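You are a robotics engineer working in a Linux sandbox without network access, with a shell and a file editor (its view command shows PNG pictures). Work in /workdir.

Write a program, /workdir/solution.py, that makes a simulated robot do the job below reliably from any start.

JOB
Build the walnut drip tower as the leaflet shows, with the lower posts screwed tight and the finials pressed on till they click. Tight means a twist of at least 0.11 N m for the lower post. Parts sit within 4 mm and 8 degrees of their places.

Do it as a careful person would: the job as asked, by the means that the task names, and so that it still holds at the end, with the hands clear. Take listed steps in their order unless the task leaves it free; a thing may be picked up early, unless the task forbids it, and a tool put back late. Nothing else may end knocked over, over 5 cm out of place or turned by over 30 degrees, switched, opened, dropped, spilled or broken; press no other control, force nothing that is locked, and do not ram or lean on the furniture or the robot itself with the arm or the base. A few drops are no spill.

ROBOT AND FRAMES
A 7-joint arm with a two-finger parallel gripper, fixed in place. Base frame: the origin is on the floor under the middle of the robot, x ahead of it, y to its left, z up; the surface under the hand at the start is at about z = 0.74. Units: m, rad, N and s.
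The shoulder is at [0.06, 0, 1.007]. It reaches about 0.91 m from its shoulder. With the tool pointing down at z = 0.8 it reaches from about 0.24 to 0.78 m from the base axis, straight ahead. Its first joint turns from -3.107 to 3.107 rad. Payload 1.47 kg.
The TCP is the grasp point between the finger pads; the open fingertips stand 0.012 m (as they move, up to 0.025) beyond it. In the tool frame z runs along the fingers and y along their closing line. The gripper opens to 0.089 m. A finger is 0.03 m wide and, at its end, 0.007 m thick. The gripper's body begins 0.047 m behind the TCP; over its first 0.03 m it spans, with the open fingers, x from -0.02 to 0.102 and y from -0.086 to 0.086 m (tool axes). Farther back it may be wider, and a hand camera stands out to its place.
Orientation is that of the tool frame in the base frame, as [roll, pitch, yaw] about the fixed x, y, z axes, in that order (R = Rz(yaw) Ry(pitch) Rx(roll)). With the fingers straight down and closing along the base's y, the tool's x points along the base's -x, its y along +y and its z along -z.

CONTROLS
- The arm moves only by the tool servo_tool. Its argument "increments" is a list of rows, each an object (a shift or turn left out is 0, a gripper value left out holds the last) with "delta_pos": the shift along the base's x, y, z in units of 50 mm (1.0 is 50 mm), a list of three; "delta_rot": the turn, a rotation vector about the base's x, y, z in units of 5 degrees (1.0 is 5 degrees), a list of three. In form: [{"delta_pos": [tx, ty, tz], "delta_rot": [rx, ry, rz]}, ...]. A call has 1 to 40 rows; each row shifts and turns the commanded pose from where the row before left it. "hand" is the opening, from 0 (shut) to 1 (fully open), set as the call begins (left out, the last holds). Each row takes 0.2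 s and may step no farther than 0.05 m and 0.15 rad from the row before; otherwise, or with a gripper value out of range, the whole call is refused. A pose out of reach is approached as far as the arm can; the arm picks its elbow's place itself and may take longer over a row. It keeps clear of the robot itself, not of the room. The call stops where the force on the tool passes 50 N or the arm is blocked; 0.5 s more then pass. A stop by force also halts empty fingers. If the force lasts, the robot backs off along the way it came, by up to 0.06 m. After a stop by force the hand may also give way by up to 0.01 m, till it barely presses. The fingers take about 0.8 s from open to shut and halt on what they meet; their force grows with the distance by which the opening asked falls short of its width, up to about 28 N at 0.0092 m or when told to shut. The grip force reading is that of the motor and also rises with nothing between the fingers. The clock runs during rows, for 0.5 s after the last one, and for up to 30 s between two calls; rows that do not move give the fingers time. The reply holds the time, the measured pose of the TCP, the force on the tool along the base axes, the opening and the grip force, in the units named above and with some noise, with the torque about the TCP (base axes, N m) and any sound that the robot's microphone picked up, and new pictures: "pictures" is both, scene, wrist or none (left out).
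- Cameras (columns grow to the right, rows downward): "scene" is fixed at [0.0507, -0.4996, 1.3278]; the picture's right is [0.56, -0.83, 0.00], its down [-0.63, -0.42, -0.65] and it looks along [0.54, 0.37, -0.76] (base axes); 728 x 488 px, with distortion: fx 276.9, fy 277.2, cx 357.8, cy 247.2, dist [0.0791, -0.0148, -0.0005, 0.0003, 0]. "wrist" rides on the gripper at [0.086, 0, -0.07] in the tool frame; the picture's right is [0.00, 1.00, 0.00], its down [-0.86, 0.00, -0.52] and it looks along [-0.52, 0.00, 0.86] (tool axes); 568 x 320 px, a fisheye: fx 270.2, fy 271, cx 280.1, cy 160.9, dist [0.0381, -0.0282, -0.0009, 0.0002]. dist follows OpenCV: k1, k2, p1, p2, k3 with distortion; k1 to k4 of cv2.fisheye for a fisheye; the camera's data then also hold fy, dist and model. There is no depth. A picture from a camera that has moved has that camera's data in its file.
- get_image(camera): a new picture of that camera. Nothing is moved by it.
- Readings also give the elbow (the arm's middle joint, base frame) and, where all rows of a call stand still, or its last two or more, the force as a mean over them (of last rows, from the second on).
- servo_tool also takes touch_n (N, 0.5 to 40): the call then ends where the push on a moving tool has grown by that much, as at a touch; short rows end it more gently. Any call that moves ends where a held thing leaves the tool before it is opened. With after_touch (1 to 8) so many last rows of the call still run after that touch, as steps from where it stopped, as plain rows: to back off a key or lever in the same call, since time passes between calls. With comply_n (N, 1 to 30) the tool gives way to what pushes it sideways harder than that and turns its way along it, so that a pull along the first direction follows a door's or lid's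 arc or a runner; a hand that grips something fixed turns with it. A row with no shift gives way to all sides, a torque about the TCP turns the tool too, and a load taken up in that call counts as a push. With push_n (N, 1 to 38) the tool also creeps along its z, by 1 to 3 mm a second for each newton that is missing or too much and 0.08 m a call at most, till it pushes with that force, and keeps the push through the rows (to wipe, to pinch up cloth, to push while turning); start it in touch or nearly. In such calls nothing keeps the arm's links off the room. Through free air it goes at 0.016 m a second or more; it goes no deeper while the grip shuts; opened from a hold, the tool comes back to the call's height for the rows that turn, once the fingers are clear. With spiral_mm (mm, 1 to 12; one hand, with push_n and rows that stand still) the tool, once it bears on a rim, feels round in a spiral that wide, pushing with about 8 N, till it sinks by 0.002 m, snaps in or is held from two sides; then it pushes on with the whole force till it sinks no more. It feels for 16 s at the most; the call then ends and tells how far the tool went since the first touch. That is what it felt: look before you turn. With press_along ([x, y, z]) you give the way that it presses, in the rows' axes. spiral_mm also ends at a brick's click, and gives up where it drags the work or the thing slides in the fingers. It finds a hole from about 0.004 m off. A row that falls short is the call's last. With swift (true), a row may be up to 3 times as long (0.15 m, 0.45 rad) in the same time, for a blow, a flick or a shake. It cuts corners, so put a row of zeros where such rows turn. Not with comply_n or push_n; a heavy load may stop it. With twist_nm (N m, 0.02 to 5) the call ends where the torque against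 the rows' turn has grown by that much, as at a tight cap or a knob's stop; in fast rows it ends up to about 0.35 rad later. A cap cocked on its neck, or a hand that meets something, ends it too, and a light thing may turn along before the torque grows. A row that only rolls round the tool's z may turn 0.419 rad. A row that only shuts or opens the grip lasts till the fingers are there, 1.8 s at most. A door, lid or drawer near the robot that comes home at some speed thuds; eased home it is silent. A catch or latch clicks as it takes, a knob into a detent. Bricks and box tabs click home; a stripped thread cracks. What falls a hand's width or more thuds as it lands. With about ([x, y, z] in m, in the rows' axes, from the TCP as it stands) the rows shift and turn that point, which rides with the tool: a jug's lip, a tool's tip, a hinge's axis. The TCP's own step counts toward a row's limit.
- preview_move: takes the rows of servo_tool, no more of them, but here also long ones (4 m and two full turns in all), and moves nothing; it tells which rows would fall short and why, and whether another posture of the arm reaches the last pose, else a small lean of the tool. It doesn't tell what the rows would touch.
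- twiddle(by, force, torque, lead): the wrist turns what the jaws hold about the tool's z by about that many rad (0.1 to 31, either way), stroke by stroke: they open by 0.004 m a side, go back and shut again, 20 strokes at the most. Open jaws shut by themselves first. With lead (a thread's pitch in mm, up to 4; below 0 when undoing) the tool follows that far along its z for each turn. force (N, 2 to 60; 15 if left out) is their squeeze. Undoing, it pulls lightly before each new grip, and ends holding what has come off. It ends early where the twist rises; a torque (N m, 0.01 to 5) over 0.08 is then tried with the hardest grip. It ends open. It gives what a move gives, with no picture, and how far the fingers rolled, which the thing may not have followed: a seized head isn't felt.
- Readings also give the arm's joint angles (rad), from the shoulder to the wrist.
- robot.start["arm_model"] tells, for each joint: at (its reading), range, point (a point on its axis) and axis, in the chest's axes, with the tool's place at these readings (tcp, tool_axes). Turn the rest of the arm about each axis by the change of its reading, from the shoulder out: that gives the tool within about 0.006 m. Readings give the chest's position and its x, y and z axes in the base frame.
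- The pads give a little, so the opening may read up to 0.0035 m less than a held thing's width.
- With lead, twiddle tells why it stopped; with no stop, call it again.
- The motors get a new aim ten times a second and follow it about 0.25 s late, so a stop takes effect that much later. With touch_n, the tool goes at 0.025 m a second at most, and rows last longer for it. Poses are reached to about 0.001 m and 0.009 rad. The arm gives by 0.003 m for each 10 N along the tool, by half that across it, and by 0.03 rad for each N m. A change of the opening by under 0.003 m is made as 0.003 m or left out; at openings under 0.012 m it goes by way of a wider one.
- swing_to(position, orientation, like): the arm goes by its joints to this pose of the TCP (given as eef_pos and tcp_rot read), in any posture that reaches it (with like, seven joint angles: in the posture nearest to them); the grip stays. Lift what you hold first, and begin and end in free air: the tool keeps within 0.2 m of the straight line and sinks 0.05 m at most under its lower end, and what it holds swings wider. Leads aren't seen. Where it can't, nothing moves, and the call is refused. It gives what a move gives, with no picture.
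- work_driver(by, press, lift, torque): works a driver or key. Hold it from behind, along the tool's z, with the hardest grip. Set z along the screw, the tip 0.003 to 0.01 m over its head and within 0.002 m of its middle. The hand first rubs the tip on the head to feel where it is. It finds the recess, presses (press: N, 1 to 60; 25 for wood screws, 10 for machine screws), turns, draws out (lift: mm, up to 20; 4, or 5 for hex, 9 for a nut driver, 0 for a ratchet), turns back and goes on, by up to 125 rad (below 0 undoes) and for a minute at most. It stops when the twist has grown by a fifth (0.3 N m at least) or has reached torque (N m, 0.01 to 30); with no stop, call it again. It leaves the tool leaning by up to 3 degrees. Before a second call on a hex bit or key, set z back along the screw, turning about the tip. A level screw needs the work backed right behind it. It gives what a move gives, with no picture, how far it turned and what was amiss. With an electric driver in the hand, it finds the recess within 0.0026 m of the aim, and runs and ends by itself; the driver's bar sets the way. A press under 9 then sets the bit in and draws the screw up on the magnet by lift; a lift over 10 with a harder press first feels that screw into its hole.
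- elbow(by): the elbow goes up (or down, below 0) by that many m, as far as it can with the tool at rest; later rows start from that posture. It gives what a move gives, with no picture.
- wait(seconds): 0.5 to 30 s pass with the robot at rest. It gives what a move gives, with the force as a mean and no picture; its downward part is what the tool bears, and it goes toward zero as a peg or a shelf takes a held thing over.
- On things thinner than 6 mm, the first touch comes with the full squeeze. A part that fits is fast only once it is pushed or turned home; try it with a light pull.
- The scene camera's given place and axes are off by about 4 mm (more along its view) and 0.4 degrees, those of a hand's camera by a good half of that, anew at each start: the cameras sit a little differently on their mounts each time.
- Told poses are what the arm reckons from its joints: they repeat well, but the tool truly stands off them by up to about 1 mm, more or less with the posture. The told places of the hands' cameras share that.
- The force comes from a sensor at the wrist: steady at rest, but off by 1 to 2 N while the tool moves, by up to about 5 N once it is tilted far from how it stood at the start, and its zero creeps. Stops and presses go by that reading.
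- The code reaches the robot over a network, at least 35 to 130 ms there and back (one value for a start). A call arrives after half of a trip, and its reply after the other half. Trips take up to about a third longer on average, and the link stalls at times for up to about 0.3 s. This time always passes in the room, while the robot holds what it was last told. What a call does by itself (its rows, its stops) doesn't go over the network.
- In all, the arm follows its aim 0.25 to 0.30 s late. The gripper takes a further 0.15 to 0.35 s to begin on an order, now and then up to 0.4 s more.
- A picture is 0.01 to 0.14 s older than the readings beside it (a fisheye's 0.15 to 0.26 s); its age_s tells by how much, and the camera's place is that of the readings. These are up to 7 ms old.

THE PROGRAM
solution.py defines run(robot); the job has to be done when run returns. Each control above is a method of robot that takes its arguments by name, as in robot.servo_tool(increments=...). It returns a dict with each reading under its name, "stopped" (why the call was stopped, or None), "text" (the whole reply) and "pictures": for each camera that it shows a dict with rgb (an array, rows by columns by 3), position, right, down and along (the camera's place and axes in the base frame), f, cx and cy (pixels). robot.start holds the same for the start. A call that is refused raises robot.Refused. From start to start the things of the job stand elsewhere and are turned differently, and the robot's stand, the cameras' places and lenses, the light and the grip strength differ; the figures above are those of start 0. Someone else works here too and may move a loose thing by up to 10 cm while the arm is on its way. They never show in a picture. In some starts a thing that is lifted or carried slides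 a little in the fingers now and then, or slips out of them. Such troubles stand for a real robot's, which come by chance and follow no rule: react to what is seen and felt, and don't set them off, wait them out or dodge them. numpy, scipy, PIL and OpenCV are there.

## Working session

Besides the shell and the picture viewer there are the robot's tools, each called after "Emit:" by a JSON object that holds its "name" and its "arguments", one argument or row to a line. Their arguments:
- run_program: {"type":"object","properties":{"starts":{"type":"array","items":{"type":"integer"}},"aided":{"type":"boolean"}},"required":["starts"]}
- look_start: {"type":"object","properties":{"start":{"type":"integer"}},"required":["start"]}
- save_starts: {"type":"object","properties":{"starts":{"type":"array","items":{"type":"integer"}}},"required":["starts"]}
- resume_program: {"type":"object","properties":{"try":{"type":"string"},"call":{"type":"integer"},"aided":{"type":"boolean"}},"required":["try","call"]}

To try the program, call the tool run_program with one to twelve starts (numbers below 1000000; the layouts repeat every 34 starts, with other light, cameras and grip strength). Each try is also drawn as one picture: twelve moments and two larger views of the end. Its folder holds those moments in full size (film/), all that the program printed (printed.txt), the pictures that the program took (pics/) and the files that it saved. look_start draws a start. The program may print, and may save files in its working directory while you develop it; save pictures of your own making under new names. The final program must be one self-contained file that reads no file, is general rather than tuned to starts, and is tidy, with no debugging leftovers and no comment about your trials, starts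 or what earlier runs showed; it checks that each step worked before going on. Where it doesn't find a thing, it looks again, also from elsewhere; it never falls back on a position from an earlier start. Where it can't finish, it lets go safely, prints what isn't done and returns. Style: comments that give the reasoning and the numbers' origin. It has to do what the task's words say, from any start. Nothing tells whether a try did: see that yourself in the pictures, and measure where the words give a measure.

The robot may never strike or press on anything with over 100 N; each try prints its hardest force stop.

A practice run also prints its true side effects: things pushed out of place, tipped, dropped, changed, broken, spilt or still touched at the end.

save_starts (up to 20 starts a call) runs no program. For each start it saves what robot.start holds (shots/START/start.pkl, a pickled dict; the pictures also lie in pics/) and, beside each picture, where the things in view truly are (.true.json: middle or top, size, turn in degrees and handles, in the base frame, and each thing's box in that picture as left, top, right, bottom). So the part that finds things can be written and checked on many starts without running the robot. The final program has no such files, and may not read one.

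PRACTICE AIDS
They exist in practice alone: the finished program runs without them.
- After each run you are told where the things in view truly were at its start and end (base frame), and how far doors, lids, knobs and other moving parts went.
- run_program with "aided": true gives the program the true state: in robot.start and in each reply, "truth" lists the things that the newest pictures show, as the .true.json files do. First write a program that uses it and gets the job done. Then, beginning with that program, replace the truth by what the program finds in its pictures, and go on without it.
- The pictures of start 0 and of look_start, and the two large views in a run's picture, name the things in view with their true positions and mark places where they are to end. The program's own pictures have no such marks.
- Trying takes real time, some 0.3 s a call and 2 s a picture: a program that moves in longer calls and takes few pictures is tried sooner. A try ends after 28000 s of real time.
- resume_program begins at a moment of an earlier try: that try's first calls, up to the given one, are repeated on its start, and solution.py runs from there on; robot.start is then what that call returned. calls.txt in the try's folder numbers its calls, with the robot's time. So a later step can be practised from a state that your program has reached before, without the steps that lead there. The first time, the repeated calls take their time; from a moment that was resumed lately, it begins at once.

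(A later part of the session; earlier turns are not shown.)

Emit:
{"name": "run_program", "arguments": {
  "starts": [1,11,15,16,17,19,20,21,26,30],
  "aided": true
}}

```text
start 1: the program ran to its end; ended at 1595 s after 430 calls; force stops 0; side effects: none; picture: runs/018_start1/film.png
truly, at the start (base frame, m): walnut tower base middle [0.442, 0.314, 0.754], turned -36.0 degrees; upper post middle [0.368, 0.559, 0.82], turned -45.0 degrees; tower shelf middle [0.721, 0.19, 0.758], turned -45.0 degrees; white seat ring middle [0.558, 0.127, 0.754], turned -45.0 degrees; upper post middle [0.407, 0.52, 0.82], turned -45.0 degrees; tower shelf middle [0.663, 0.132, 0.758], turned -45.0 degrees; white seat ring middle [0.611, 0.074, 0.754], turned -45.0 degrees; drip carafe middle [0.22, 0.581, 0.796], turned -45.0 degrees; carafe cover middle [0.247, 0.47, 0.753], turned -125.0 degrees; brew glass middle [0.352, 0.454, 0.793], turned 14.0 degrees; stone filter middle [0.074, 0.479, 0.775], turned 124.0 degrees; shower dish middle [0.298, 0.272, 0.748], turned -39.0 degrees; drip valve middle [0.674, -0.056, 0.77], turned -134.0 degrees; water glass middle [0.137, 0.434, 0.794], turned -45.0 degrees; tower lid middle [0.536, 0.041, 0.76], turned -45.0 degrees; lower post middle [0.259, 0.669, 0.824], turned -45.0 degrees
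truly, at the end (base frame, m): walnut tower base middle [0.442, 0.314, 0.754], turned -36.0 degrees; upper post middle [0.368, 0.559, 0.82], turned -45.0 degrees; tower shelf middle [0.503, 0.275, 0.814], turned -32.0 degrees; white seat ring middle [0.558, 0.127, 0.754], turned -45.0 degrees; upper post middle [0.407, 0.52, 0.82], turned -45.0 degrees; tower shelf middle [0.44, 0.317, 0.92], turned -36.0 degrees; white seat ring middle [0.611, 0.074, 0.754], turned -45.0 degrees; drip carafe middle [0.439, 0.315, 0.808], turned -103.0 degrees; carafe cover middle [0.438, 0.316, 0.858], turned -167.0 degrees; brew glass middle [0.352, 0.454, 0.793], turned 14.0 degrees; stone filter middle [0.074, 0.479, 0.775], turned 124.0 degrees; shower dish middle [0.298, 0.272, 0.748], turned -39.0 degrees; drip valve middle [0.674, -0.056, 0.77], turned -134.0 degrees; water glass middle [0.137, 0.434, 0.794], turned -45.0 degrees; tower lid middle [0.536, 0.041, 0.76], turned -45.0 degrees; lower post middle [0.5, 0.272, 0.837], turned -106.0 degrees
Step 5: the shelf has slipped out of the fingers.
Step 5: the shelf doesn't go into its place.
Step 5: the shelf was left where it was.
Step 5: no shelf is to be seen.
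Step 5: no shelf is to be seen.
Step 5: no shelf is to be seen.
Step 5: no shelf is to be seen.
Step 5: no shelf is to be seen.
Step 5: no shelf is to be seen.
Step 5: no shelf is to be seen.
Step 5: no shelf is to be seen.
Giving up: the shelf could not be set in place. Not in place: shelf, seat ring, brew glass, stone filter, shower dish, upper post, upper post, shelf, finial, finial, seat ring, drip valve, water glass, lid

start 11: the program ran to its end; ended at 1643 s after 484 calls; force stops 0; side effects: slowdrip valve on the floor; picture: runs/018_start11/film.png
truly, at the start (base frame, m): walnut tower base middle [0.501, 0.317, 0.754], turned 39.0 degrees; upper post middle [0.368, 0.559, 0.82], turned -45.0 degrees; tower shelf middle [0.736, 0.169, 0.758], turned -53.0 degrees; white seat ring middle [0.566, 0.129, 0.754], turned -53.0 degrees; upper post middle [0.407, 0.52, 0.82], turned -45.0 degrees; tower shelf middle [0.67, 0.12, 0.758], turned -53.0 degrees; white seat ring middle [0.611, 0.069, 0.754], turned -53.0 degrees; drip carafe middle [0.214, 0.596, 0.796], turned 110.0 degrees; carafe cover middle [0.142, 0.524, 0.753], turned -45.0 degrees; brew glass middle [0.34, 0.371, 0.787], turned -168.0 degrees; stone filter middle [0.278, 0.463, 0.775], turned 20.0 degrees; shower dish middle [0.308, 0.228, 0.748], turned 91.0 degrees; drip valve middle [0.728, -0.154, 0.764], turned -118.0 degrees; water glass middle [0.163, 0.374, 0.794], turned -4.0 degrees; tower lid middle [0.523, 0.046, 0.76], turned -93.0 degrees; lower post middle [0.259, 0.669, 0.824], turned -45.0 degrees
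truly, at the end (base frame, m): walnut tower base middle [0.501, 0.317, 0.754], turned 39.0 degrees; upper post middle [0.444, 0.272, 0.964], turned -66.0 degrees; tower shelf middle [0.501, 0.317, 0.885], turned 39.0 degrees; white seat ring middle [0.566, 0.129, 0.754], turned -53.0 degrees; upper post middle [0.557, 0.362, 0.964], turned -67.0 degrees; tower shelf middle [0.501, 0.317, 1.023], turned 38.0 degrees; white seat ring middle [0.501, 0.317, 0.89], turned -16.0 degrees; drip carafe middle [0.501, 0.318, 0.808], turned 66.0 degrees; carafe cover middle [0.502, 0.318, 0.858], turned -103.0 degrees; brew glass middle [0.501, 0.317, 0.921], turned 178.0 degrees; stone filter middle [0.502, 0.317, 0.931], turned -8.0 degrees; shower dish middle [0.501, 0.317, 0.97], turned 34.0 degrees; water glass middle [0.163, 0.374, 0.794], turned -4.0 degrees; tower lid middle [0.523, 0.046, 0.76], turned -93.0 degrees; lower post middle [0.444, 0.272, 0.837], turned -96.0 degrees; lower post middle [0.557, 0.362, 0.837], turned -65.0 degrees
Step 1: the drip valve isn't where it was.
Step 1: the drip valve was laid down to be taken anew.
Step 14: the finial doesn't click.
Step 14: no finial is to be seen.
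Step 14: no finial is to be seen.
Step 14: no finial is to be seen.
Step 14: no finial is to be seen.
Step 14: no finial is to be seen.
Step 14: no finial is to be seen.
Step 14: no finial is to be seen.
Step 14: no finial is to be seen.
Step 14: no finial is to be seen.
Step 14: no finial is to be seen.
Giving up: the finial could not be set in place. Not in place: finial, seat ring, drip valve, water glass, lid

start 15: the program ran to its end; ended at 1761 s after 443 calls; force stops 0; side effects: none; picture: runs/018_start15/film.png
truly, at the start (base frame, m): walnut tower base middle [0.508, 0.282, 0.754], turned -43.0 degrees; upper post middle [0.387, 0.517, 0.82], turned -45.0 degrees; tower shelf middle [0.756, 0.155, 0.758], turned -45.0 degrees; white seat ring middle [0.593, 0.091, 0.754], turned -45.0 degrees; upper post middle [0.426, 0.479, 0.82], turned -45.0 degrees; tower shelf middle [0.698, 0.097, 0.758], turned -45.0 degrees; white seat ring middle [0.646, 0.038, 0.754], turned -45.0 degrees; drip carafe middle [0.239, 0.538, 0.796], turned -45.0 degrees; carafe cover middle [0.176, 0.464, 0.753], turned -75.0 degrees; brew glass middle [0.354, 0.248, 0.787], turned -38.0 degrees; stone filter middle [0.233, 0.354, 0.775], turned -169.0 degrees; shower dish middle [0.327, 0.387, 0.754], turned -176.0 degrees; drip valve middle [0.752, -0.03, 0.76], turned -43.0 degrees; water glass middle [0.089, 0.427, 0.794], turned -135.0 degrees; tower lid middle [0.591, -0.025, 0.76], turned -151.0 degrees; lower post middle [0.277, 0.626, 0.824], turned -45.0 degrees
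truly, at the end (base frame, m): walnut tower base middle [0.509, 0.282, 0.754], turned -43.0 degrees; upper post middle [0.561, 0.233, 0.964], turned -81.0 degrees; tower shelf middle [0.509, 0.282, 0.885], turned -43.0 degrees; white seat ring middle [0.593, 0.091, 0.754], turned -45.0 degrees; upper post middle [0.456, 0.332, 0.964], turned -57.0 degrees; tower shelf middle [0.508, 0.282, 1.023], turned -43.0 degrees; white seat ring middle [0.509, 0.282, 0.89], turned -23.0 degrees; drip carafe middle [0.509, 0.282, 0.808], turned -103.0 degrees; carafe cover middle [0.51, 0.282, 0.858], turned -133.0 degrees; brew glass middle [0.508, 0.282, 0.921], turned -66.0 degrees; stone filter middle [0.508, 0.282, 0.931], turned 163.0 degrees; shower dish middle [0.509, 0.282, 0.97], turned 113.0 degrees; drip valve middle [0.749, -0.032, 0.76], turned -66.0 degrees; water glass middle [0.089, 0.427, 0.794], turned -135.0 degrees; tower lid middle [0.591, -0.025, 0.76], turned -151.0 degrees; lower post middle [0.561, 0.233, 0.837], turned -106.0 degrees
Step 14: the finial needs another grasp.
Step 14: the finial doesn't click.
Step 14: the finial doesn't click.
Step 14: no finial is to be seen.
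Step 14: no finial is to be seen.
Step 14: no finial is to be seen.
Step 14: no finial is to be seen.
Step 14: no finial is to be seen.
Step 14: no finial is to be seen.
Step 14: no finial is to be seen.
Step 14: no finial is to be seen.
Giving up: the finial could not be set in place. Not in place: finial, seat ring, drip valve, water glass, lid

start 16: the program ran to its end; ended at 1089 s after 229 calls; force stops 0; side effects: none; picture: runs/018_start16/film.png
truly, at the start (base frame, m): walnut tower base middle [0.493, -0.263, 0.754], turned 57.0 degrees; upper post middle [0.616, -0.012, 0.82], turned -90.0 degrees; tower shelf middle [0.594, -0.525, 0.758], turned -90.0 degrees; white seat ring middle [0.434, -0.455, 0.754], turned -90.0 degrees; upper post middle [0.616, -0.067, 0.82], turned -90.0 degrees; tower shelf middle [0.512, -0.525, 0.758], turned -90.0 degrees; white seat ring middle [0.434, -0.53, 0.754], turned -90.0 degrees; drip carafe middle [0.525, 0.108, 0.796], turned -90.0 degrees; carafe cover middle [0.43, 0.123, 0.753], turned -90.0 degrees; brew glass middle [0.338, -0.047, 0.793], turned 118.0 degrees; stone filter middle [0.446, 0.023, 0.775], turned -90.0 degrees; shower dish middle [0.312, -0.245, 0.748], turned 118.0 degrees; drip valve middle [0.397, -0.668, 0.77], turned -158.0 degrees; water glass middle [0.516, 0.012, 0.795], turned 174.0 degrees; tower lid middle [0.358, -0.5, 0.76], turned -90.0 degrees; lower post middle [0.615, 0.143, 0.824], turned -90.0 degrees
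truly, at the end (base frame, m): walnut tower base middle [0.493, -0.263, 0.754], turned 57.0 degrees; upper post middle [0.616, -0.012, 0.82], turned -90.0 degrees; tower shelf middle [0.493, -0.263, 0.885], turned 56.0 degrees; white seat ring middle [0.434, -0.455, 0.754], turned -90.0 degrees; upper post middle [0.616, -0.067, 0.82], turned -90.0 degrees; tower shelf middle [0.512, -0.525, 0.758], turned -90.0 degrees; white seat ring middle [0.493, -0.263, 0.89], turned -52.0 degrees; drip carafe middle [0.493, -0.263, 0.808], turned -100.0 degrees; carafe cover middle [0.493, -0.263, 0.858], turned -93.0 degrees; brew glass middle [0.381, -0.219, 0.768], turned 85.0 degrees; stone filter middle [0.446, 0.023, 0.775], turned -90.0 degrees; shower dish middle [0.311, -0.246, 0.748], turned 118.0 degrees; drip valve middle [0.397, -0.668, 0.77], turned -158.0 degrees; water glass middle [0.516, 0.012, 0.795], turned 174.0 degrees; tower lid middle [0.358, -0.5, 0.76], turned -90.0 degrees; lower post middle [0.454, -0.323, 0.837], turned -172.0 degrees
Step 5: the shelf needs another grasp.
Step 6: the seat ring has slipped out of the fingers.
Step 7: the brew glass has slipped out of the fingers.
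Step 7: the brew glass can't be grasped where it is.
Step 7: the brew glass isn't where it was.
Step 7: the brew glass isn't where it was.
Step 7: no brew glass is to be seen.
Step 7: the brew glass can't be grasped where it is.
Step 7: there is no free way for the arm.
Step 7: there is no free way for the arm.
Step 7: there is no free way for the arm.
Step 7: there is no free way for the arm.
Step 7: there is no free way for the arm.
Step 7: there is no free way for the arm.
Step 7: there is no free way for the arm.
Step 7: there is no free way for the arm.
Step 7: there is no free way for the arm.
Giving up: the brew glass could not be set in place. Not in place: brew glass, stone filter, shower dish, upper post, upper post, shelf, finial, finial, seat ring, drip valve, water glass, lid

start 17: the program ran to its end; ended at 1567 s after 530 calls; force stops 0; side effects: none; picture: runs/018_start17/film.png
truly, at the start (base frame, m): walnut tower base middle [0.485, -0.089, 0.754], turned 4.0 degrees; upper post middle [0.607, 0.087, 0.82], turned -89.0 degrees; tower shelf middle [0.594, -0.425, 0.758], turned -90.0 degrees; white seat ring middle [0.434, -0.355, 0.754], turned -90.0 degrees; upper post middle [0.607, 0.032, 0.82], turned -89.0 degrees; tower shelf middle [0.512, -0.425, 0.758], turned -90.0 degrees; white seat ring middle [0.434, -0.43, 0.754], turned -90.0 degrees; drip carafe middle [0.515, 0.206, 0.796], turned -89.0 degrees; carafe cover middle [0.42, 0.219, 0.753], turned -89.0 degrees; brew glass middle [0.486, 0.052, 0.793], turned -78.0 degrees; stone filter middle [0.352, 0.115, 0.775], turned -167.0 degrees; shower dish middle [0.399, 0.04, 0.754], turned -82.0 degrees; drip valve middle [0.368, -0.544, 0.764],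 turned -179.0 degrees; water glass middle [0.336, 0.209, 0.794], turned -44.0 degrees; tower lid middle [0.354, -0.444, 0.76], turned 14.0 degrees; lower post middle [0.605, 0.242, 0.824], turned -89.0 degrees
truly, at the end (base frame, m): walnut tower base middle [0.486, -0.088, 0.754], turned 4.0 degrees; upper post middle [0.414, -0.093, 0.964], turned -123.0 degrees; tower shelf middle [0.485, -0.088, 0.885], turned 5.0 degrees; white seat ring middle [0.434, -0.355, 0.754], turned -90.0 degrees; upper post middle [0.557, -0.083, 0.964], turned -99.0 degrees; tower shelf middle [0.486, -0.088, 1.023], turned 4.0 degrees; white seat ring middle [0.486, -0.087, 0.89], turned -60.0 degrees; drip carafe middle [0.486, -0.088, 0.808], turned -122.0 degrees; carafe cover middle [0.486, -0.089, 0.858], turned -137.0 degrees; brew glass middle [0.486, -0.087, 0.921], turned -97.0 degrees; stone filter middle [0.486, -0.087, 0.931], turned 158.0 degrees; shower dish middle [0.486, -0.087, 0.97], turned -95.0 degrees; drip valve middle [0.368, -0.545, 0.764], turned -179.0 degrees; water glass middle [0.336, 0.209, 0.794], turned -44.0 degrees; tower lid middle [0.354, -0.444, 0.76], turned 14.0 degrees; lower post middle [0.414, -0.093, 0.837], turned -147.0 degrees
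Step 13: the finial isn't where it was.
Step 14: the finial doesn't click.
Step 14: the finial doesn't click.
Step 14: the finial doesn't click.
Step 14: the finial doesn't click.
Step 14: the finial doesn't click.
Step 14: the finial doesn't click.
Step 14: the finial doesn't click.
Step 14: the finial doesn't click.
Step 14: the finial doesn't click.
Step 14: the finial doesn't click.
Step 14: the finial doesn't click.
Giving up: the finial could not be set in place. Not in place: finial, seat ring, drip valve, water glass, lid

start 19: the program ran to its end; ended at 663 s after 114 calls; force stops 0; side effects: none; picture: runs/018_start19/film.png
truly, at the start (base frame, m): walnut tower base middle [0.546, -0.285, 0.754], turned -92.0 degrees; upper post middle [0.606, -0.015, 0.82], turned -90.0 degrees; tower shelf middle [0.594, -0.525, 0.758], turned -90.0 degrees; white seat ring middle [0.434, -0.455, 0.754], turned -90.0 degrees; upper post middle [0.606, -0.07, 0.82], turned -90.0 degrees; tower shelf middle [0.512, -0.525, 0.758], turned -90.0 degrees; white seat ring middle [0.347, -0.465, 0.754], turned 102.0 degrees; drip carafe middle [0.516, 0.105, 0.796], turned -90.0 degrees; carafe cover middle [0.421, 0.12, 0.753], turned -90.0 degrees; brew glass middle [0.452, -0.194, 0.768], turned 164.0 degrees; stone filter middle [0.436, 0.02, 0.775], turned -90.0 degrees; shower dish middle [0.379, -0.24, 0.748], turned 34.0 degrees; drip valve middle [0.416, -0.625, 0.77], turned -90.0 degrees; water glass middle [0.354, 0.06, 0.794], turned -90.0 degrees; tower lid middle [0.354, -0.548, 0.76], turned 167.0 degrees; lower post middle [0.606, 0.14, 0.824], turned -90.0 degrees
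truly, at the end (base frame, m): walnut tower base middle [0.547, -0.286, 0.754], turned -91.0 degrees; upper post middle [0.606, -0.019, 0.82], turned -91.0 degrees; tower shelf middle [0.594, -0.525, 0.758], turned -90.0 degrees; white seat ring middle [0.434, -0.455, 0.754], turned -90.0 degrees; upper post middle [0.605, -0.074, 0.82], turned -91.0 degrees; tower shelf middle [0.512, -0.525, 0.758], turned -90.0 degrees; white seat ring middle [0.347, -0.465, 0.754], turned 102.0 degrees; drip carafe middle [0.517, 0.103, 0.796], turned -91.0 degrees; carafe cover middle [0.422, 0.119, 0.753], turned -91.0 degrees; brew glass middle [0.455, -0.197, 0.767], turned 165.0 degrees; stone filter middle [0.436, 0.018, 0.775], turned -91.0 degrees; shower dish middle [0.379, -0.24, 0.748], turned 34.0 degrees; drip valve middle [0.416, -0.625, 0.77], turned -90.0 degrees; water glass middle [0.355, 0.059, 0.794], turned -91.0 degrees; tower lid middle [0.354, -0.548, 0.76], turned 167.0 degrees; lower post middle [0.545, -0.358, 0.837], turned -169.0 degrees
Step 2: the lower post has slipped out of the fingers.
Step 2: the lower post can't be grasped where it is.
Step 2: the lower post can't be grasped where it is.
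Step 2: the lower post can't be grasped where it is.
Step 2: the lower post can't be grasped where it is.
Step 2: the lower post can't be grasped where it is.
Step 2: the lower post can't be grasped where it is.
Step 2: the lower post can't be grasped where it is.
Step 2: the lower post can't be grasped where it is.
Step 2: the lower post isn't where it was.
Step 2: the lower post can't be grasped where it is.
Giving up: the lower post could not be set in place. Not in place: lower post, carafe, carafe cover, shelf, seat ring, brew glass, stone filter, shower dish, upper post, upper post, shelf, finial, finial, seat ring, drip valve, water glass, lid

start 20: the program ran to its end; ended at 1259 s after 430 calls; force stops 0; side effects: none; picture: runs/018_start20/film.png
truly, at the start (base frame, m): walnut tower base middle [0.554, -0.222, 0.754], turned 80.0 degrees; upper post middle [0.606, 0.035, 0.82], turned -90.0 degrees; tower shelf middle [0.594, -0.475, 0.758], turned -90.0 degrees; white seat ring middle [0.434, -0.405, 0.754], turned -90.0 degrees; upper post middle [0.606, -0.02, 0.82], turned -90.0 degrees; tower shelf middle [0.512, -0.475, 0.758], turned -90.0 degrees; white seat ring middle [0.434, -0.48, 0.754], turned -90.0 degrees; drip carafe middle [0.516, 0.155, 0.796], turned -90.0 degrees; carafe cover middle [0.421, 0.17, 0.753], turned -90.0 degrees; brew glass middle [0.563, -0.091, 0.775], turned -176.0 degrees; stone filter middle [0.436, 0.07, 0.775], turned -90.0 degrees; shower dish middle [0.401, -0.108, 0.748], turned -27.0 degrees; drip valve middle [0.454, -0.633, 0.763], turned 4.0 degrees; water glass middle [0.338, 0.072, 0.794], turned 12.0 degrees; tower lid middle [0.349, -0.49, 0.76], turned 117.0 degrees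; lower post middle [0.606, 0.19, 0.824], turned -90.0 degrees
truly, at the end (base frame, m): walnut tower base middle [0.554, -0.222, 0.754], turned 79.0 degrees; upper post middle [0.541, -0.292, 0.964], turned -138.0 degrees; tower shelf middle [0.555, -0.221, 0.885], turned -101.0 degrees; white seat ring middle [0.555, -0.222, 1.028], turned -61.0 degrees; upper post middle [0.567, -0.151, 0.964], turned -108.0 degrees; tower shelf middle [0.554, -0.222, 1.023], turned -101.0 degrees; white seat ring middle [0.555, -0.221, 0.89], turned -61.0 degrees; drip carafe middle [0.554, -0.222, 0.808], turned -153.0 degrees; carafe cover middle [0.554, -0.222, 0.858], turned 173.0 degrees; brew glass middle [0.556, -0.221, 0.921], turned -149.0 degrees; stone filter middle [0.556, -0.221, 0.931], turned -123.0 degrees; shower dish middle [0.556, -0.221, 0.97], turned -14.0 degrees; drip valve middle [0.554, -0.223, 1.02], turned -164.0 degrees; water glass middle [0.555, -0.223, 1.073], turned -29.0 degrees; tower lid middle [0.555, -0.222, 1.128], turned 153.0 degrees; lower post middle [0.541, -0.292, 0.837], turned -163.0 degrees
Step 1: the drip valve was laid down to be taken anew.
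Step 3: the carafe has slipped out of the fingers.
Step 3: the carafe has slipped out of the fingers.
Step 18: the lid sits askew.

start 21: the program ran to its end; ended at 1464 s after 484 calls; force stops 0; side effects: none; picture: runs/018_start21/film.png
truly, at the start (base frame, m): walnut tower base middle [0.472, 0.334, 0.754], turned -132.0 degrees; upper post middle [0.368, 0.559, 0.82], turned -45.0 degrees; tower shelf middle [0.721, 0.19, 0.758], turned -45.0 degrees; white seat ring middle [0.558, 0.127, 0.754], turned -45.0 degrees; upper post middle [0.407, 0.52, 0.82], turned -45.0 degrees; tower shelf middle [0.663, 0.132, 0.758], turned -45.0 degrees; white seat ring middle [0.62, 0.057, 0.754], turned -45.0 degrees; drip carafe middle [0.22, 0.581, 0.796], turned -45.0 degrees; carafe cover middle [0.142, 0.524, 0.753], turned -45.0 degrees; brew glass middle [0.398, 0.384, 0.774], turned -18.0 degrees; stone filter middle [0.223, 0.464, 0.775], turned -45.0 degrees; shower dish middle [0.241, 0.375, 0.754], turned -45.0 degrees; drip valve middle [0.742, -0.063, 0.764], turned -104.0 degrees; water glass middle [0.137, 0.434, 0.794], turned -45.0 degrees; tower lid middle [0.536, 0.041, 0.76], turned -45.0 degrees; lower post middle [0.259, 0.669, 0.824], turned -45.0 degrees
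truly, at the end (base frame, m): walnut tower base middle [0.472, 0.334, 0.754], turned -131.0 degrees; upper post middle [0.425, 0.28, 0.964], turned -71.0 degrees; tower shelf middle [0.471, 0.334, 0.885], turned 49.0 degrees; white seat ring middle [0.558, 0.127, 0.754], turned -45.0 degrees; upper post middle [0.519, 0.389, 0.964], turned -56.0 degrees; tower shelf middle [0.472, 0.335, 1.023], turned 49.0 degrees; white seat ring middle [0.471, 0.334, 0.89], turned -13.0 degrees; drip carafe middle [0.471, 0.334, 0.808], turned -79.0 degrees; carafe cover middle [0.472, 0.333, 0.858], turned -116.0 degrees; brew glass middle [0.471, 0.335, 0.921], turned -128.0 degrees; stone filter middle [0.47, 0.335, 0.931], turned -71.0 degrees; shower dish middle [0.471, 0.336, 0.97], turned -79.0 degrees; drip valve middle [0.742, -0.063, 0.764], turned -104.0 degrees; water glass middle [0.137, 0.434, 0.794], turned -45.0 degrees; tower lid middle [0.536, 0.041, 0.76], turned -45.0 degrees; lower post middle [0.425, 0.28, 0.837], turned -88.0 degrees
Step 14: the finial doesn't click.
Step 14: no finial is to be seen.
Step 14: no finial is to be seen.
Step 14: no finial is to be seen.
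Step 14: no finial is to be seen.
Step 14: no finial is to be seen.
Step 14: no finial is to be seen.
Step 14: the finial doesn't click.
Step 14: no finial is to be seen.
Step 14: the finial doesn't click.
Step 14: no finial is to be seen.
Giving up: the finial could not be set in place. Not in place: finial, seat ring, drip valve, water glass, lid

start 26: the program ran to its end; ended at 1418 s after 543 calls; force stops 0; side effects: none; picture: runs/018_start26/film.png
truly, at the start (base frame, m): walnut tower base middle [0.555, 0.279, 0.754], turned 92.0 degrees; upper post middle [0.427, 0.481, 0.82], turned -43.0 degrees; tower shelf middle [0.791, 0.119, 0.758], turned -45.0 degrees; white seat ring middle [0.629, 0.056, 0.754], turned -45.0 degrees; upper post middle [0.467, 0.444, 0.82], turned -43.0 degrees; tower shelf middle [0.733, 0.062, 0.758], turned -45.0 degrees; white seat ring middle [0.682, 0.003, 0.754], turned -45.0 degrees; drip carafe middle [0.278, 0.496, 0.796], turned -43.0 degrees; carafe cover middle [0.202, 0.437, 0.753], turned -43.0 degrees; brew glass middle [0.42, 0.369, 0.793], turned -38.0 degrees; stone filter middle [0.286, 0.38, 0.775], turned -43.0 degrees; shower dish middle [0.35, 0.142, 0.748], turned 86.0 degrees; drip valve middle [0.764, -0.109, 0.77], turned -176.0 degrees; water glass middle [0.153, 0.373, 0.794], turned -106.0 degrees; tower lid middle [0.607, -0.03, 0.76], turned -45.0 degrees; lower post middle [0.313, 0.586, 0.824], turned -43.0 degrees
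truly, at the end (base frame, m): walnut tower base middle [0.555, 0.279, 0.754], turned 93.0 degrees; upper post middle [0.558, 0.207, 0.964], turned -84.0 degrees; tower shelf middle [0.555, 0.279, 0.885], turned 93.0 degrees; white seat ring middle [0.629, 0.056, 0.754], turned -45.0 degrees; upper post middle [0.552, 0.351, 0.964], turned -54.0 degrees; tower shelf middle [0.555, 0.278, 1.023], turned 93.0 degrees; white seat ring middle [0.555, 0.279, 0.89], turned -10.0 degrees; drip carafe middle [0.555, 0.279, 0.808], turned -77.0 degrees; brew glass middle [0.555, 0.279, 0.921], turned -46.0 degrees; stone filter middle [0.554, 0.279, 0.931], turned -34.0 degrees; shower dish middle [0.555, 0.28, 0.97], turned 89.0 degrees; drip valve middle [0.764, -0.109, 0.77], turned -176.0 degrees; water glass middle [0.153, 0.373, 0.794], turned -106.0 degrees; tower lid middle [0.607, -0.03, 0.76], turned -45.0 degrees; lower post middle [0.558, 0.207, 0.837], turned -103.0 degrees; lower post middle [0.552, 0.351, 0.837], turned -65.0 degrees
Step 7: the brew glass has slipped out of the fingers.
Step 8: the stone filter has slipped out of the fingers.
Step 13: the finial doesn't click.
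Step 13: the finial doesn't click.
Step 13: the finial doesn't click.
Step 13: the finial doesn't click.
Step 13: the finial doesn't click.
Step 13: the finial doesn't click.
Step 13: the finial doesn't click.
Step 13: the finial doesn't click.
Step 13: the finial doesn't click.
Step 13: the finial doesn't click.
Step 13: the finial doesn't click.
Giving up: the finial could not be set in place. Not in place: finial, finial, seat ring, drip valve, water glass, lid

start 30: the program ran to its end; ended at 1054 s after 346 calls; force stops 0; side effects: none; picture: runs/018_start30/film.png
truly, at the start (base frame, m): walnut tower base middle [0.539, -0.133, 0.754], turned -94.0 degrees; upper post middle [0.606, 0.135, 0.82], turned -90.0 degrees; tower shelf middle [0.594, -0.375, 0.758], turned -90.0 degrees; white seat ring middle [0.345, -0.42, 0.754], turned 71.0 degrees; upper post middle [0.606, 0.08, 0.82], turned -90.0 degrees; tower shelf middle [0.512, -0.375, 0.758], turned -90.0 degrees; white seat ring middle [0.434, -0.38, 0.754], turned -90.0 degrees; drip carafe middle [0.516, 0.255, 0.796], turned -90.0 degrees; carafe cover middle [0.421, 0.27, 0.753], turned -90.0 degrees; brew glass middle [0.317, -0.002, 0.787], turned 7.0 degrees; stone filter middle [0.356, 0.137, 0.775], turned 104.0 degrees; shower dish middle [0.392, -0.087, 0.748], turned -78.0 degrees; drip valve middle [0.407, -0.532, 0.762], turned -10.0 degrees; water glass middle [0.354, 0.21, 0.794], turned -90.0 degrees; tower lid middle [0.348, -0.311, 0.76], turned 41.0 degrees; lower post middle [0.606, 0.29, 0.824], turned -90.0 degrees
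truly, at the end (base frame, m): walnut tower base middle [0.538, -0.133, 0.754], turned -94.0 degrees; upper post middle [0.534, -0.205, 0.964], turned -131.0 degrees; tower shelf middle [0.538, -0.133, 0.885], turned -94.0 degrees; white seat ring middle [0.539, -0.133, 1.028], turned 112.0 degrees; upper post middle [0.543, -0.062, 0.964], turned -102.0 degrees; tower shelf middle [0.538, -0.133, 1.023], turned -94.0 degrees; white seat ring middle [0.537, -0.132, 0.89], turned -55.0 degrees; drip carafe middle [0.538, -0.133, 0.808], turned -154.0 degrees; carafe cover middle [0.538, -0.134, 0.858], turned -138.0 degrees; brew glass middle [0.537, -0.132, 0.921], turned -12.0 degrees; stone filter middle [0.538, -0.132, 0.931], turned 63.0 degrees; shower dish middle [0.538, -0.132, 0.97], turned -52.0 degrees; drip valve middle [0.539, -0.134, 1.02], turned 76.0 degrees; water glass middle [0.539, -0.134, 1.073], turned -146.0 degrees; tower lid middle [0.54, -0.134, 1.132], turned 75.0 degrees; lower post middle [0.533, -0.205, 0.837], turned -157.0 degrees
```

```bash
cd /workdir; for s in 11 15 17 21 26; do echo "-- $s"; awk '/==== step 13/{p=1} p' runs/018_start$s/trace.txt | grep -v elbow | cut -c1-170 | head -42; done
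```

```text
-- 11
[263 886] ==== step 13 finial cpu 311 q3 -0.014
[263 886] plan finial pick [15.  24.6  0. ] cost 1.43 1.85 at [821.7 238.1 751.4] tilt 1
[265 894]   remeasure finial 2 [ 0.6  0.6 -1. ] tilt 0.5 r 0.74 z 739.4
[265 894]   remeasure finial 1 [-0.2  0.  -1.1] tilt 0.5 r 0.71 z 738.2
[265 894]   grounded [0.1 0.  0.6] 
[269 900]     grip 0.0 -> 20.9 28.1 [0.1 0.2 0.3]
[270 902]   hold [0.4 0.3 0.1] [ 0. -0.  0.] support 0.59 w 0.0209 
[271 907]   hold [ 0.1  0.4 -0.1] [0. 0. 0.] support 0.51 w 0.0209 
[271 907]   refit [-0.1 -0.2  0. ] -0.03 support 0.46 err [-0.2 -0.8 -4.8] truetilt 0
[276 913]   inserted [0.8 0.1 1.3] [-0.4  0.2  4. ] [38.4 24.2 -0.1]
[277 914]     grip 33.0 -> 32.8 0.1 [-0.   0.2  0.6]
[280 922]     servo_tool 1075.2 [-0.3 -0.5 19.2] heard: snap
[283 927]   refit [-0.3 -0.3  0. ] 0.43 support 0.54 err [-0.4 -1.1 -4.8] truetilt 0
[283 927]   remeasure finial 2 [0.5 0.4 0.5] tilt 0.9 r 0.46 z 1028.7
[283 927]   remeasure finial 2 [0.5 0.4 0.5] tilt 0.9 r 0.46 z 1028.7
[283 927] placed finial [ 0.9 -0.1  0.1] tilt 0.1 
[283 927] ==== step 14 finial cpu 315 q3 0.15
[283 927] plan finial pick [127.5  -0.2   0.9] cost 0.86 1.94 at [773.8  17.2 753.4] tilt 1
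[285 942]   remeasure finial 2 [-0.1  0.7  2.7] tilt 1.6 r 0.57 z 745.1
[285 942]   remeasure finial 1 [ 0.3 -0.5 -0.6] tilt 1.8 r 0.53 z 744.4
[285 942]   grounded [-0.3  0.3  0.8] 
[289 947]     grip 0.0 -> 20.5 27.8 [ 0.1  0.2 -0. ]
[290 949]   SLID [-2.7  0.5  2.1] [ 0.  -1.5 -0. ] support 0.52 w 0.0205 
[291 955]   hold [ 0.4 -0.1  0.1] [0. 0. 0.] support 0.48 w 0.0205 
[291 955]   refit [-0.4  0.1  0. ] -0.25 support 0.62 err [-0.8 -0.9 -4.8] truetilt 0
[296 961]     servo_tool 1068.1 [-0.1  0.4 -0.5] stopped in row 5: touch
[299 964]   NOT IN [-0.   0.3 12.6] [ 0.2  0.3 -0.3] [38.6  1.2 -0. ]
[300 966]   SLID [-2.1 -0.2  0.6] [  0.  -11.2   0. ] support 0.41 w 0.0209 
[300 966]   refit [-0.2 -0.1  0. ] 0.01 support 0.61 err [-1.  -1.  -4.8] truetilt 0
[305 971]   inserted [0.7 0.  5. ] [0.2 0.5 7.1] [38.7 13.2  0.1]
[306 973]     grip 33.0 -> 33.7 0.1 [0.1 0.5 0.2]
[314 990] PRINT Step 14: the finial doesn't click.
[314 990] hunt finial [ 557.5  361.4 1044.2]
[317 996]   remeasure finial 3 None
[330 1036]   found []
[330 1036] ==== step 14 finial cpu 349 q3 -0.892
[330 1036] PRINT Step 14: no finial is to be seen.
[330 1036] hunt finial [ 556.8  361.4 1039.2]
[333 1061]   remeasure finial 3 None
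[346 1100]   found []
[346 1100] ==== step 14 finial cpu 373 q3 -1.091
[346 1100] PRINT Step 14: no finial is to be seen.
-- 15
[218 888] ==== step 13 finial cpu 398 q3 0.215
[218 888] plan finial pick [ 7.5 38.4 -0. ] cost 3.07 4.27 at [916.7  77.9 750. ] tilt 0
[219 908]   remeasure finial 1 [-0.7  0.9  1.1] tilt 0.4 r 0.70 z 740.2
[219 908]   remeasure finial 1 [-0.   0.   0.2] tilt 0.6 r 0.72 z 740.3
[219 908]   grounded [ 0.   0.  -0.1] 
[223 914]     grip 0.0 -> 20.8 28.1 [-0.6  0.   0.1]
[224 916]   hold [-0.  -0.8 -0. ] [-0. -0.  0.] support 0.69 w 0.0208 
[225 922]   hold [-0.  -0.8 -0. ] [-0. -0.  0.] support 0.64 w 0.0208 
[225 922]   refit [-0.9  0.4  0. ] -0.07 support 0.62 err [-0.2  1.2 -4.8] truetilt 0
[230 928]   inserted [0.6 0.3 1.5] [-1.1  0.3  3.8] [24.5 38.   0.1]
[231 929]     grip 33.0 -> 32.3 0.0 [-0.8  0.4  0.5]
[234 938]     servo_tool 1075.1 [-1.6  0.5 17.1] heard: snap
[237 943]   refit [ 0.5 -0.2  0. ] -0.06 support 0.61 err [ 0.2  1.  -4.8] truetilt 0
[237 943]   remeasure finial 2 [0.1 0.1 1. ] tilt 1.1 r 0.41 z 1029.2
[237 943]   remeasure finial 2 [0.1 0.1 1. ] tilt 1.1 r 0.41 z 1029.2
[237 943] placed finial [0.1 0.  0.2] tilt 0.1 
[237 943] ==== step 14 finial cpu 415 q3 0.199
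[237 943] plan finial pick [-15.    8.6   0.1] cost 1.57 1.62 at [793.4  -2.7 758.6] tilt 1
[239 965]   remeasure finial 2 [ 0.3  0.5 -0.9] tilt 0.2 r 0.52 z 746.7
[239 965]   remeasure finial 1 [-2.1  0.8 -3.5] tilt 1.0 r 0.55 z 743.2
[239 965]   grounded [-0.3  0.  -0.6] 
[239 965] PRINT Step 14: the finial needs another grasp.
[239 965] ==== step 14 finial cpu 430 q3 -0.017
[239 965] plan finial pick [-7.5  8.  -0. ] cost 1.62 1.81 at [793.4  -2.2 757.1] tilt 0
[241 983]   remeasure finial 2 [ 0.   0.5 -0.4] tilt 1.3 r 0.59 z 745.7
[241 983]   remeasure finial 1 [-1.   0.1 -1.7] tilt 1.0 r 0.52 z 744.0
[241 983]   grounded [ 0.2 -0.1  0.2] 
[245 988]     grip 0.0 -> 20.5 27.8 [-1.   0.3  0.2]
[246 990]   hold [-0.4 -0.5 -0. ] [-0.  -0.1 -0. ] support 0.49 w 0.0205 
[247 997]   hold [-0.2 -0.6  0.1] [-0.  -0.1 -0. ] support 0.49 w 0.0205 
[247 997]   refit [-0.3 -0.4  0. ] 0.03 support 0.59 err [-0.   0.6 -4.8] truetilt 0
[252 1003]   inserted [1.1 1.1 1.3] [-1.1 -0.1  3.6] [38.9  8.3  0.4]
[253 1005]     grip 33.0 -> 33.6 0.0 [-0.8  0.2  0.1]
[261 1021] PRINT Step 14: the finial doesn't click.
[261 1021] hunt finial [ 457.5  333.8 1040.5]
[265 1029]   remeasure finial 3 [-0.5 -0.   1.7] tilt 0.2 r 0.41 z 1029.9
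[265 1029]   found ['[ 455.9  332.7 1040.9] tilt 0 r 0.41']
[265 1029] ==== step 14 finial cpu 448 q3 0.353
[265 1029] plan finial pick [31.6  0.1  0.2] cost 0.3 0.77 at [ 455.9  332.7 1040.9] tilt 0
[267 1046]   remeasure finial 2 [ 0.5 -0.2  0.4] tilt 0.8 r 0.40 z 1030.3
[267 1046]   remeasure finial 1 [-1.  -0.5 -2.1] tilt 1.1 r 0.33 z 1028.3
[267 1046]   grounded [0. 0. 0.] 
-- 17
[226 861] ==== step 13 finial cpu 353 q3 -0.143
[226 861] plan finial pick [-30.1  38.4   0.1] cost 3.12 3.42 at [ 700.4 -558.   753.1] tilt 0
[227 882]   remeasure finial 1 None
[227 882] PRINT Step 13: the finial isn't where it was.
[227 882] hunt finial [ 700.4 -558.   753.1]
[230 889]   remeasure finial 3 None
[230 889]   found ['[ 531.8 -551.1  758.3] tilt 1 r 0.58', '[ 752.3 -478.8  751.9] tilt 0 r 0.70']
[230 889] ==== step 13 finial cpu 369 q3 -0.433
[230 889] plan finial pick [-22.7  38.3   0.4] cost 3.12 3.28 at [ 752.3 -478.8  751.9] tilt 0
[232 907]   remeasure finial 2 [-0.7 -0.4 -0.2] tilt 0.4 r 0.73 z 740.7
[232 907]   remeasure finial 1 [ 0.1 -0.1 -1.4] tilt 0.2 r 0.76 z 739.3
[232 907]   grounded [ 0.  -0.  -0.7] 
[236 912]     grip 0.0 -> 20.4 27.3 [0.7 0.4 0.8]
[237 914]   hold [ 0.1 -0.  -0.1] [-0.   0.1 -0. ] support 0.72 w 0.0204 
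[238 921]   hold [ 0.2 -0.3 -0.1] [-0.   0.1 -0. ] support 0.71 w 0.0204 
[238 921]   refit [-0.2  0.4  0. ] 0.09 support 0.59 err [-1.   1.6 -4.7] truetilt 0
[243 927]   inserted [ 0.6 -0.5  1.3] [0.1 0.4 4.7] [-18.3  38.3   0. ]
[244 928]     grip 33.0 -> 33.1 0.1 [0.6 0.3 1. ]
[247 937]     servo_tool 1075.0 [-1.   0.4 21. ] heard: snap
[250 941]   refit [0.  0.3 0. ] -0.15 support 0.52 err [-1.   1.9 -4.7] truetilt 0
[250 941]   remeasure finial 2 [ 0.7 -1.   2.7] tilt 1.0 r 0.38 z 1030.9
[250 941]   remeasure finial 2 [ 0.7 -1.   2.7] tilt 1.0 r 0.38 z 1030.9
[250 941] placed finial [-0.5 -0.7  0.4] tilt 0.1 
[250 941] ==== step 14 finial cpu 387 q3 -0.08
[250 941] plan finial pick [-67.5   8.7   0.1] cost 0.62 1.01 at [ 531.8 -551.1  758.3] tilt 1
[252 963]   remeasure finial 2 [-0.1 -0.4 -0.9] tilt 0.8 r 0.61 z 746.4
[252 963]   remeasure finial 1 [-0.1  0.5 -1.1] tilt 1.1 r 0.61 z 745.3
[252 963]   grounded [-0.1  0.1 -0.3] 
[256 968]     grip 0.0 -> 20.8 27.7 [-0.1  0.1  0.6]
[257 970]   hold [-0.5  0.4 -0.1] [ 0.  -0.1  0. ] support 0.52 w 0.0208 
[258 977]   hold [-0.5 -0.2 -0.2] [0. 0. 0.] support 0.45 w 0.0208 
[258 977]   refit [-0.2 -0.6  0. ] 0.15 support 0.66 err [-1.2  1.3 -4.7] truetilt 0
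[263 983]   inserted [-0.   0.4  1.3] [-0.1 -0.1  4.4] [-10.8   8.    0.1]
[264 984]     grip 33.0 -> 33.1 0.0 [0.1 0.1 0.8]
[272 1001] PRINT Step 14: the finial doesn't click.
[272 1001] hunt finial [ 556.2  -81.4 1040.5]
[275 1007]   remeasure finial 3 [-0.7 -0.1  1.7] tilt 1.0 r 0.39 z 1030.0
[275 1007]   found ['[ 555.5  -81.8 1041. ] tilt 1 r 0.39']
[275 1007] ==== step 14 finial cpu 403 q3 0.272
[275 1007] plan finial pick [-10.6   0.9  -0.5] cost 0.3 0.69 at [ 555.5  -81.8 1041. ] tilt 1
[277 1022]   remeasure finial 2 [ 0.6 -0.   1.2] tilt 0.6 r 0.52 z 1031.2
[277 1022]   remeasure finial 1 [-1.   0.2 -1.8] tilt 1.0 r 0.46 z 1029.4
-- 21
[256 780] ==== step 13 finial cpu 410 q3 0.209
[256 780] plan finial pick [30.  24.4  0. ] cost 1.96 2.2 at [843.1 177.4 750.3] tilt 0
[258 790]   remeasure finial 2 [ 0.8 -1.  -0.7] tilt 0.3 r 0.69 z 738.6
[258 790]   remeasure finial 1 [-0.2 -0.1 -0.7] tilt 0.3 r 0.73 z 737.9
[258 790]   grounded [0.1 0.1 1.3] 
[262 795]     grip 0.0 -> 20.9 27.6 [-0.1  0.2  0.3]
[263 797]   hold [-0.3 -0.1 -0.1] [ 0.  -0.1  0. ] support 0.58 w 0.0209 
[264 803]   hold [-0.1  0.3  0.1] [ 0.1 -0.1  0. ] support 0.52 w 0.0209 
[264 803]   refit [-0.6 -0.7  0. ] -0.0 support 0.53 err [-1.2 -0.8 -4.9] truetilt 0
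[269 809]   inserted [0.7 0.7 1.6] [-0.4 -0.3  4.1] [33.5 24.4  0. ]
[270 810]     grip 33.0 -> 32.4 0.1 [-0.1  0.1  0.4]
[277 827]     servo_tool 1073.9 [-2.  -1.8 18.7] heard: snap
[280 831]   refit [0.6 0.8 0. ] -0.05 support 0.48 err [-0.6  0.  -4.9] truetilt 0
[280 831]   remeasure finial 2 [0.6 0.2 2.1] tilt 2.1 r 0.44 z 1030.2
[280 831]   remeasure finial 2 [0.6 0.2 2.1] tilt 2.1 r 0.44 z 1030.2
[280 831] placed finial [-0.3 -0.4  0.3] tilt 0.1 
[280 831] ==== step 14 finial cpu 417 q3 0.138
[280 831] plan finial pick [7.5 0.9 0.3] cost 0.0 0.59 at [731.4  33.8 758.6] tilt 1
[282 838]   remeasure finial 2 [-0.4 -0.9 -3.4] tilt 1.1 r 0.58 z 744.3
[282 838]   remeasure finial 1 [-0.9 -0.1 -1.5] tilt 0.7 r 0.50 z 742.8
[282 838]   grounded [0.6 0.3 1.6] 
[286 843]     grip 0.0 -> 20.9 27.5 [-0.   0.1  0.4]
[287 845]   hold [-0.2  0.4  0.1] [ 0.  -0.1 -0. ] support 0.43 w 0.0209 
[288 851]   hold [0.1 0.3 0.2] [ 0. -0. -0.] support 0.43 w 0.0209 
[288 851]   refit [ 0.3 -0.2  0. ] 0.29 support 0.6 err [-0.3 -0.2 -4.9] truetilt 0
[293 856]   inserted [0.2 0.3 1.4] [-0.3 -0.3  3.5] [41.2  0.4 -0.2]
[294 857]     grip 33.0 -> 32.8 0.0 [-0.  -0.1  1.3]
[302 874] PRINT Step 14: the finial doesn't click.
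[302 874] hunt finial [ 519.2  388.7 1040.4]
[305 881]   remeasure finial 3 [-0.7 -0.3  1.4] tilt 0.6 r 0.32 z 1029.4
[318 920]   found []
[318 920] ==== step 14 finial cpu 444 q3 -0.771
[318 920] PRINT Step 14: no finial is to be seen.
[318 920] hunt finial [ 519.1  388.4 1039.1]
[321 944]   remeasure finial 3 [-0.7 -0.3  1.1] tilt 0.8 r 0.32 z 1029.2
[334 981]   found []
[334 981] ==== step 14 finial cpu 462 q3 -0.904
[334 981] PRINT Step 14: no finial is to be seen.
[334 981] hunt finial [ 519.1  388.4 1039.1]
[337 1002]   remeasure finial 3 [-0.8 -0.3  1.2] tilt 0.7 r 0.33 z 1029.2
[350 1040]   found []
[350 1040] ==== step 14 finial cpu 480 q3 -1.019
-- 26
[263 880] ==== step 13 finial cpu 249 q3 0.36
[263 880] plan finial pick [-37.8  44.2   0.4] cost 3.61 4.57 at [895.4 -42.6 752. ] tilt 0
[265 900]   remeasure finial 2 [ 0.  -0.  -0.5] tilt 1.0 r 0.61 z 740.5
[265 900]   remeasure finial 1 [ 0.2 -0.  -2. ] tilt 0.9 r 0.64 z 738.5
[265 900]   grounded [ 0.   0.1 -0.5] 
[269 905]     grip 0.0 -> 20.4 28.3 [-1.3  0.3  0.5]
[270 906]   hold [0.1 0.4 0.1] [ 0.   0.1 -0. ] support 0.71 w 0.0204 
[272 914]   hold [-0.   0.9 -0.1] [ 0.   0.1 -0. ] support 0.67 w 0.0204 
[272 914]   refit [-0.2 -0.7  0. ] 0.07 support 0.55 err [ 0.1 -0.2 -4.7] truetilt 0
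[277 920]   inserted [0.5 0.5 1.6] [-0.2 -0.8  4.8] [ 9.7 44.4  0.7]
[278 921]     grip 33.0 -> 32.3 0.0 [ 0.  -0.7  0.5]
[286 939] PRINT Step 13: the finial doesn't click.
[286 939] hunt finial [ 559.1  206.8 1040.8]
[291 947]   remeasure finial 3 [0.3 0.1 1.8] tilt 0.7 r 0.45 z 1030.1
[291 947]   found ['[857.7 189.7 750.6] tilt 1 r 0.51', '[ 559.   206.6 1041.1] tilt 1 r 0.45']
[291 947] ==== step 13 finial cpu 262 q3 0.093
[291 947] plan finial pick [25.   0.6  0.3] cost 0.3 0.77 at [ 559.   206.6 1041.1] tilt 1
[293 954]   remeasure finial 2 [ 0.2  0.1 -0. ] tilt 0.7 r 0.39 z 1030.0
[293 954]   remeasure finial 1 [-0.7 -0.3 -1.6] tilt 1.0 r 0.34 z 1028.5
[293 954]   grounded [0. 0. 0.] 
[297 959]     grip 0.0 -> 20.7 28.2 [-0.2  0.3  0. ]
[298 961]   SLID [-1.7  0.6  1.2] [ 0.  -0.4 -0. ] support 0.43 w 0.0207 
[299 963]   hold [-0.1 -0.2 -0.2] [0. 0. 0.] support 0.46 w 0.0207 
[299 963]   refit [0.1 0.5 0. ] 0.04 support 0.59 err [ 0.2  0.3 -4.7] truetilt 0
[304 969]   inserted [0.  0.1 0.6] [-0.6  0.   4. ] [25.   0.8 -0.2]
[305 970]     grip 33.0 -> 32.6 0.2 [-0.2  0.2  0.1]
[313 986] PRINT Step 13: the finial doesn't click.
[313 986] hunt finial [ 558.7  207.1 1039.9]
[316 992]   remeasure finial 3 [ 0.4 -0.3  1.9] tilt 0.9 r 0.48 z 1030.2
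[316 992]   found ['[857.7 189.7 750.6] tilt 1 r 0.51', '[ 559.3  206.7 1041.2] tilt 1 r 0.48']
[316 992] ==== step 13 finial cpu 267 q3 0.269
[316 992] plan finial pick [-4.9  0.8  0.3] cost 0.3 0.74 at [ 559.3  206.7 1041.2] tilt 1
[318 1000]   remeasure finial 2 [-0.   0.3 -0.4] tilt 1.6 r 0.48 z 1029.8
[318 1000]   remeasure finial 1 [-1.1  0.2 -1.7] tilt 1.9 r 0.50 z 1028.1
[318 1000]   grounded [0. 0. 0.] 
[322 1005]     grip 0.0 -> 20.7 27.9 [-0.1  0.3  0. ]
[323 1007]   hold [-0.3  0.3  0. ] [-0. -0. -0.] support 0.42 w 0.0207 
[324 1009]   hold [-0.5  0.5 -0. ] [ 0. -0. -0.] support 0.46 w 0.0207 
[324 1009]   refit [0.  0.1 0. ] 0.17 support 0.58 err [ 0.2  0.4 -4.7] truetilt 0
[329 1015]   inserted [0.3 0.1 1.7] [-0.8  0.3  5.8] [24.8  0.2 -0.1]
[330 1017]     grip 33.0 -> 33.3 0.0 [-0.3  0.4  0.4]
[338 1033] PRINT Step 13: the finial doesn't click.
```

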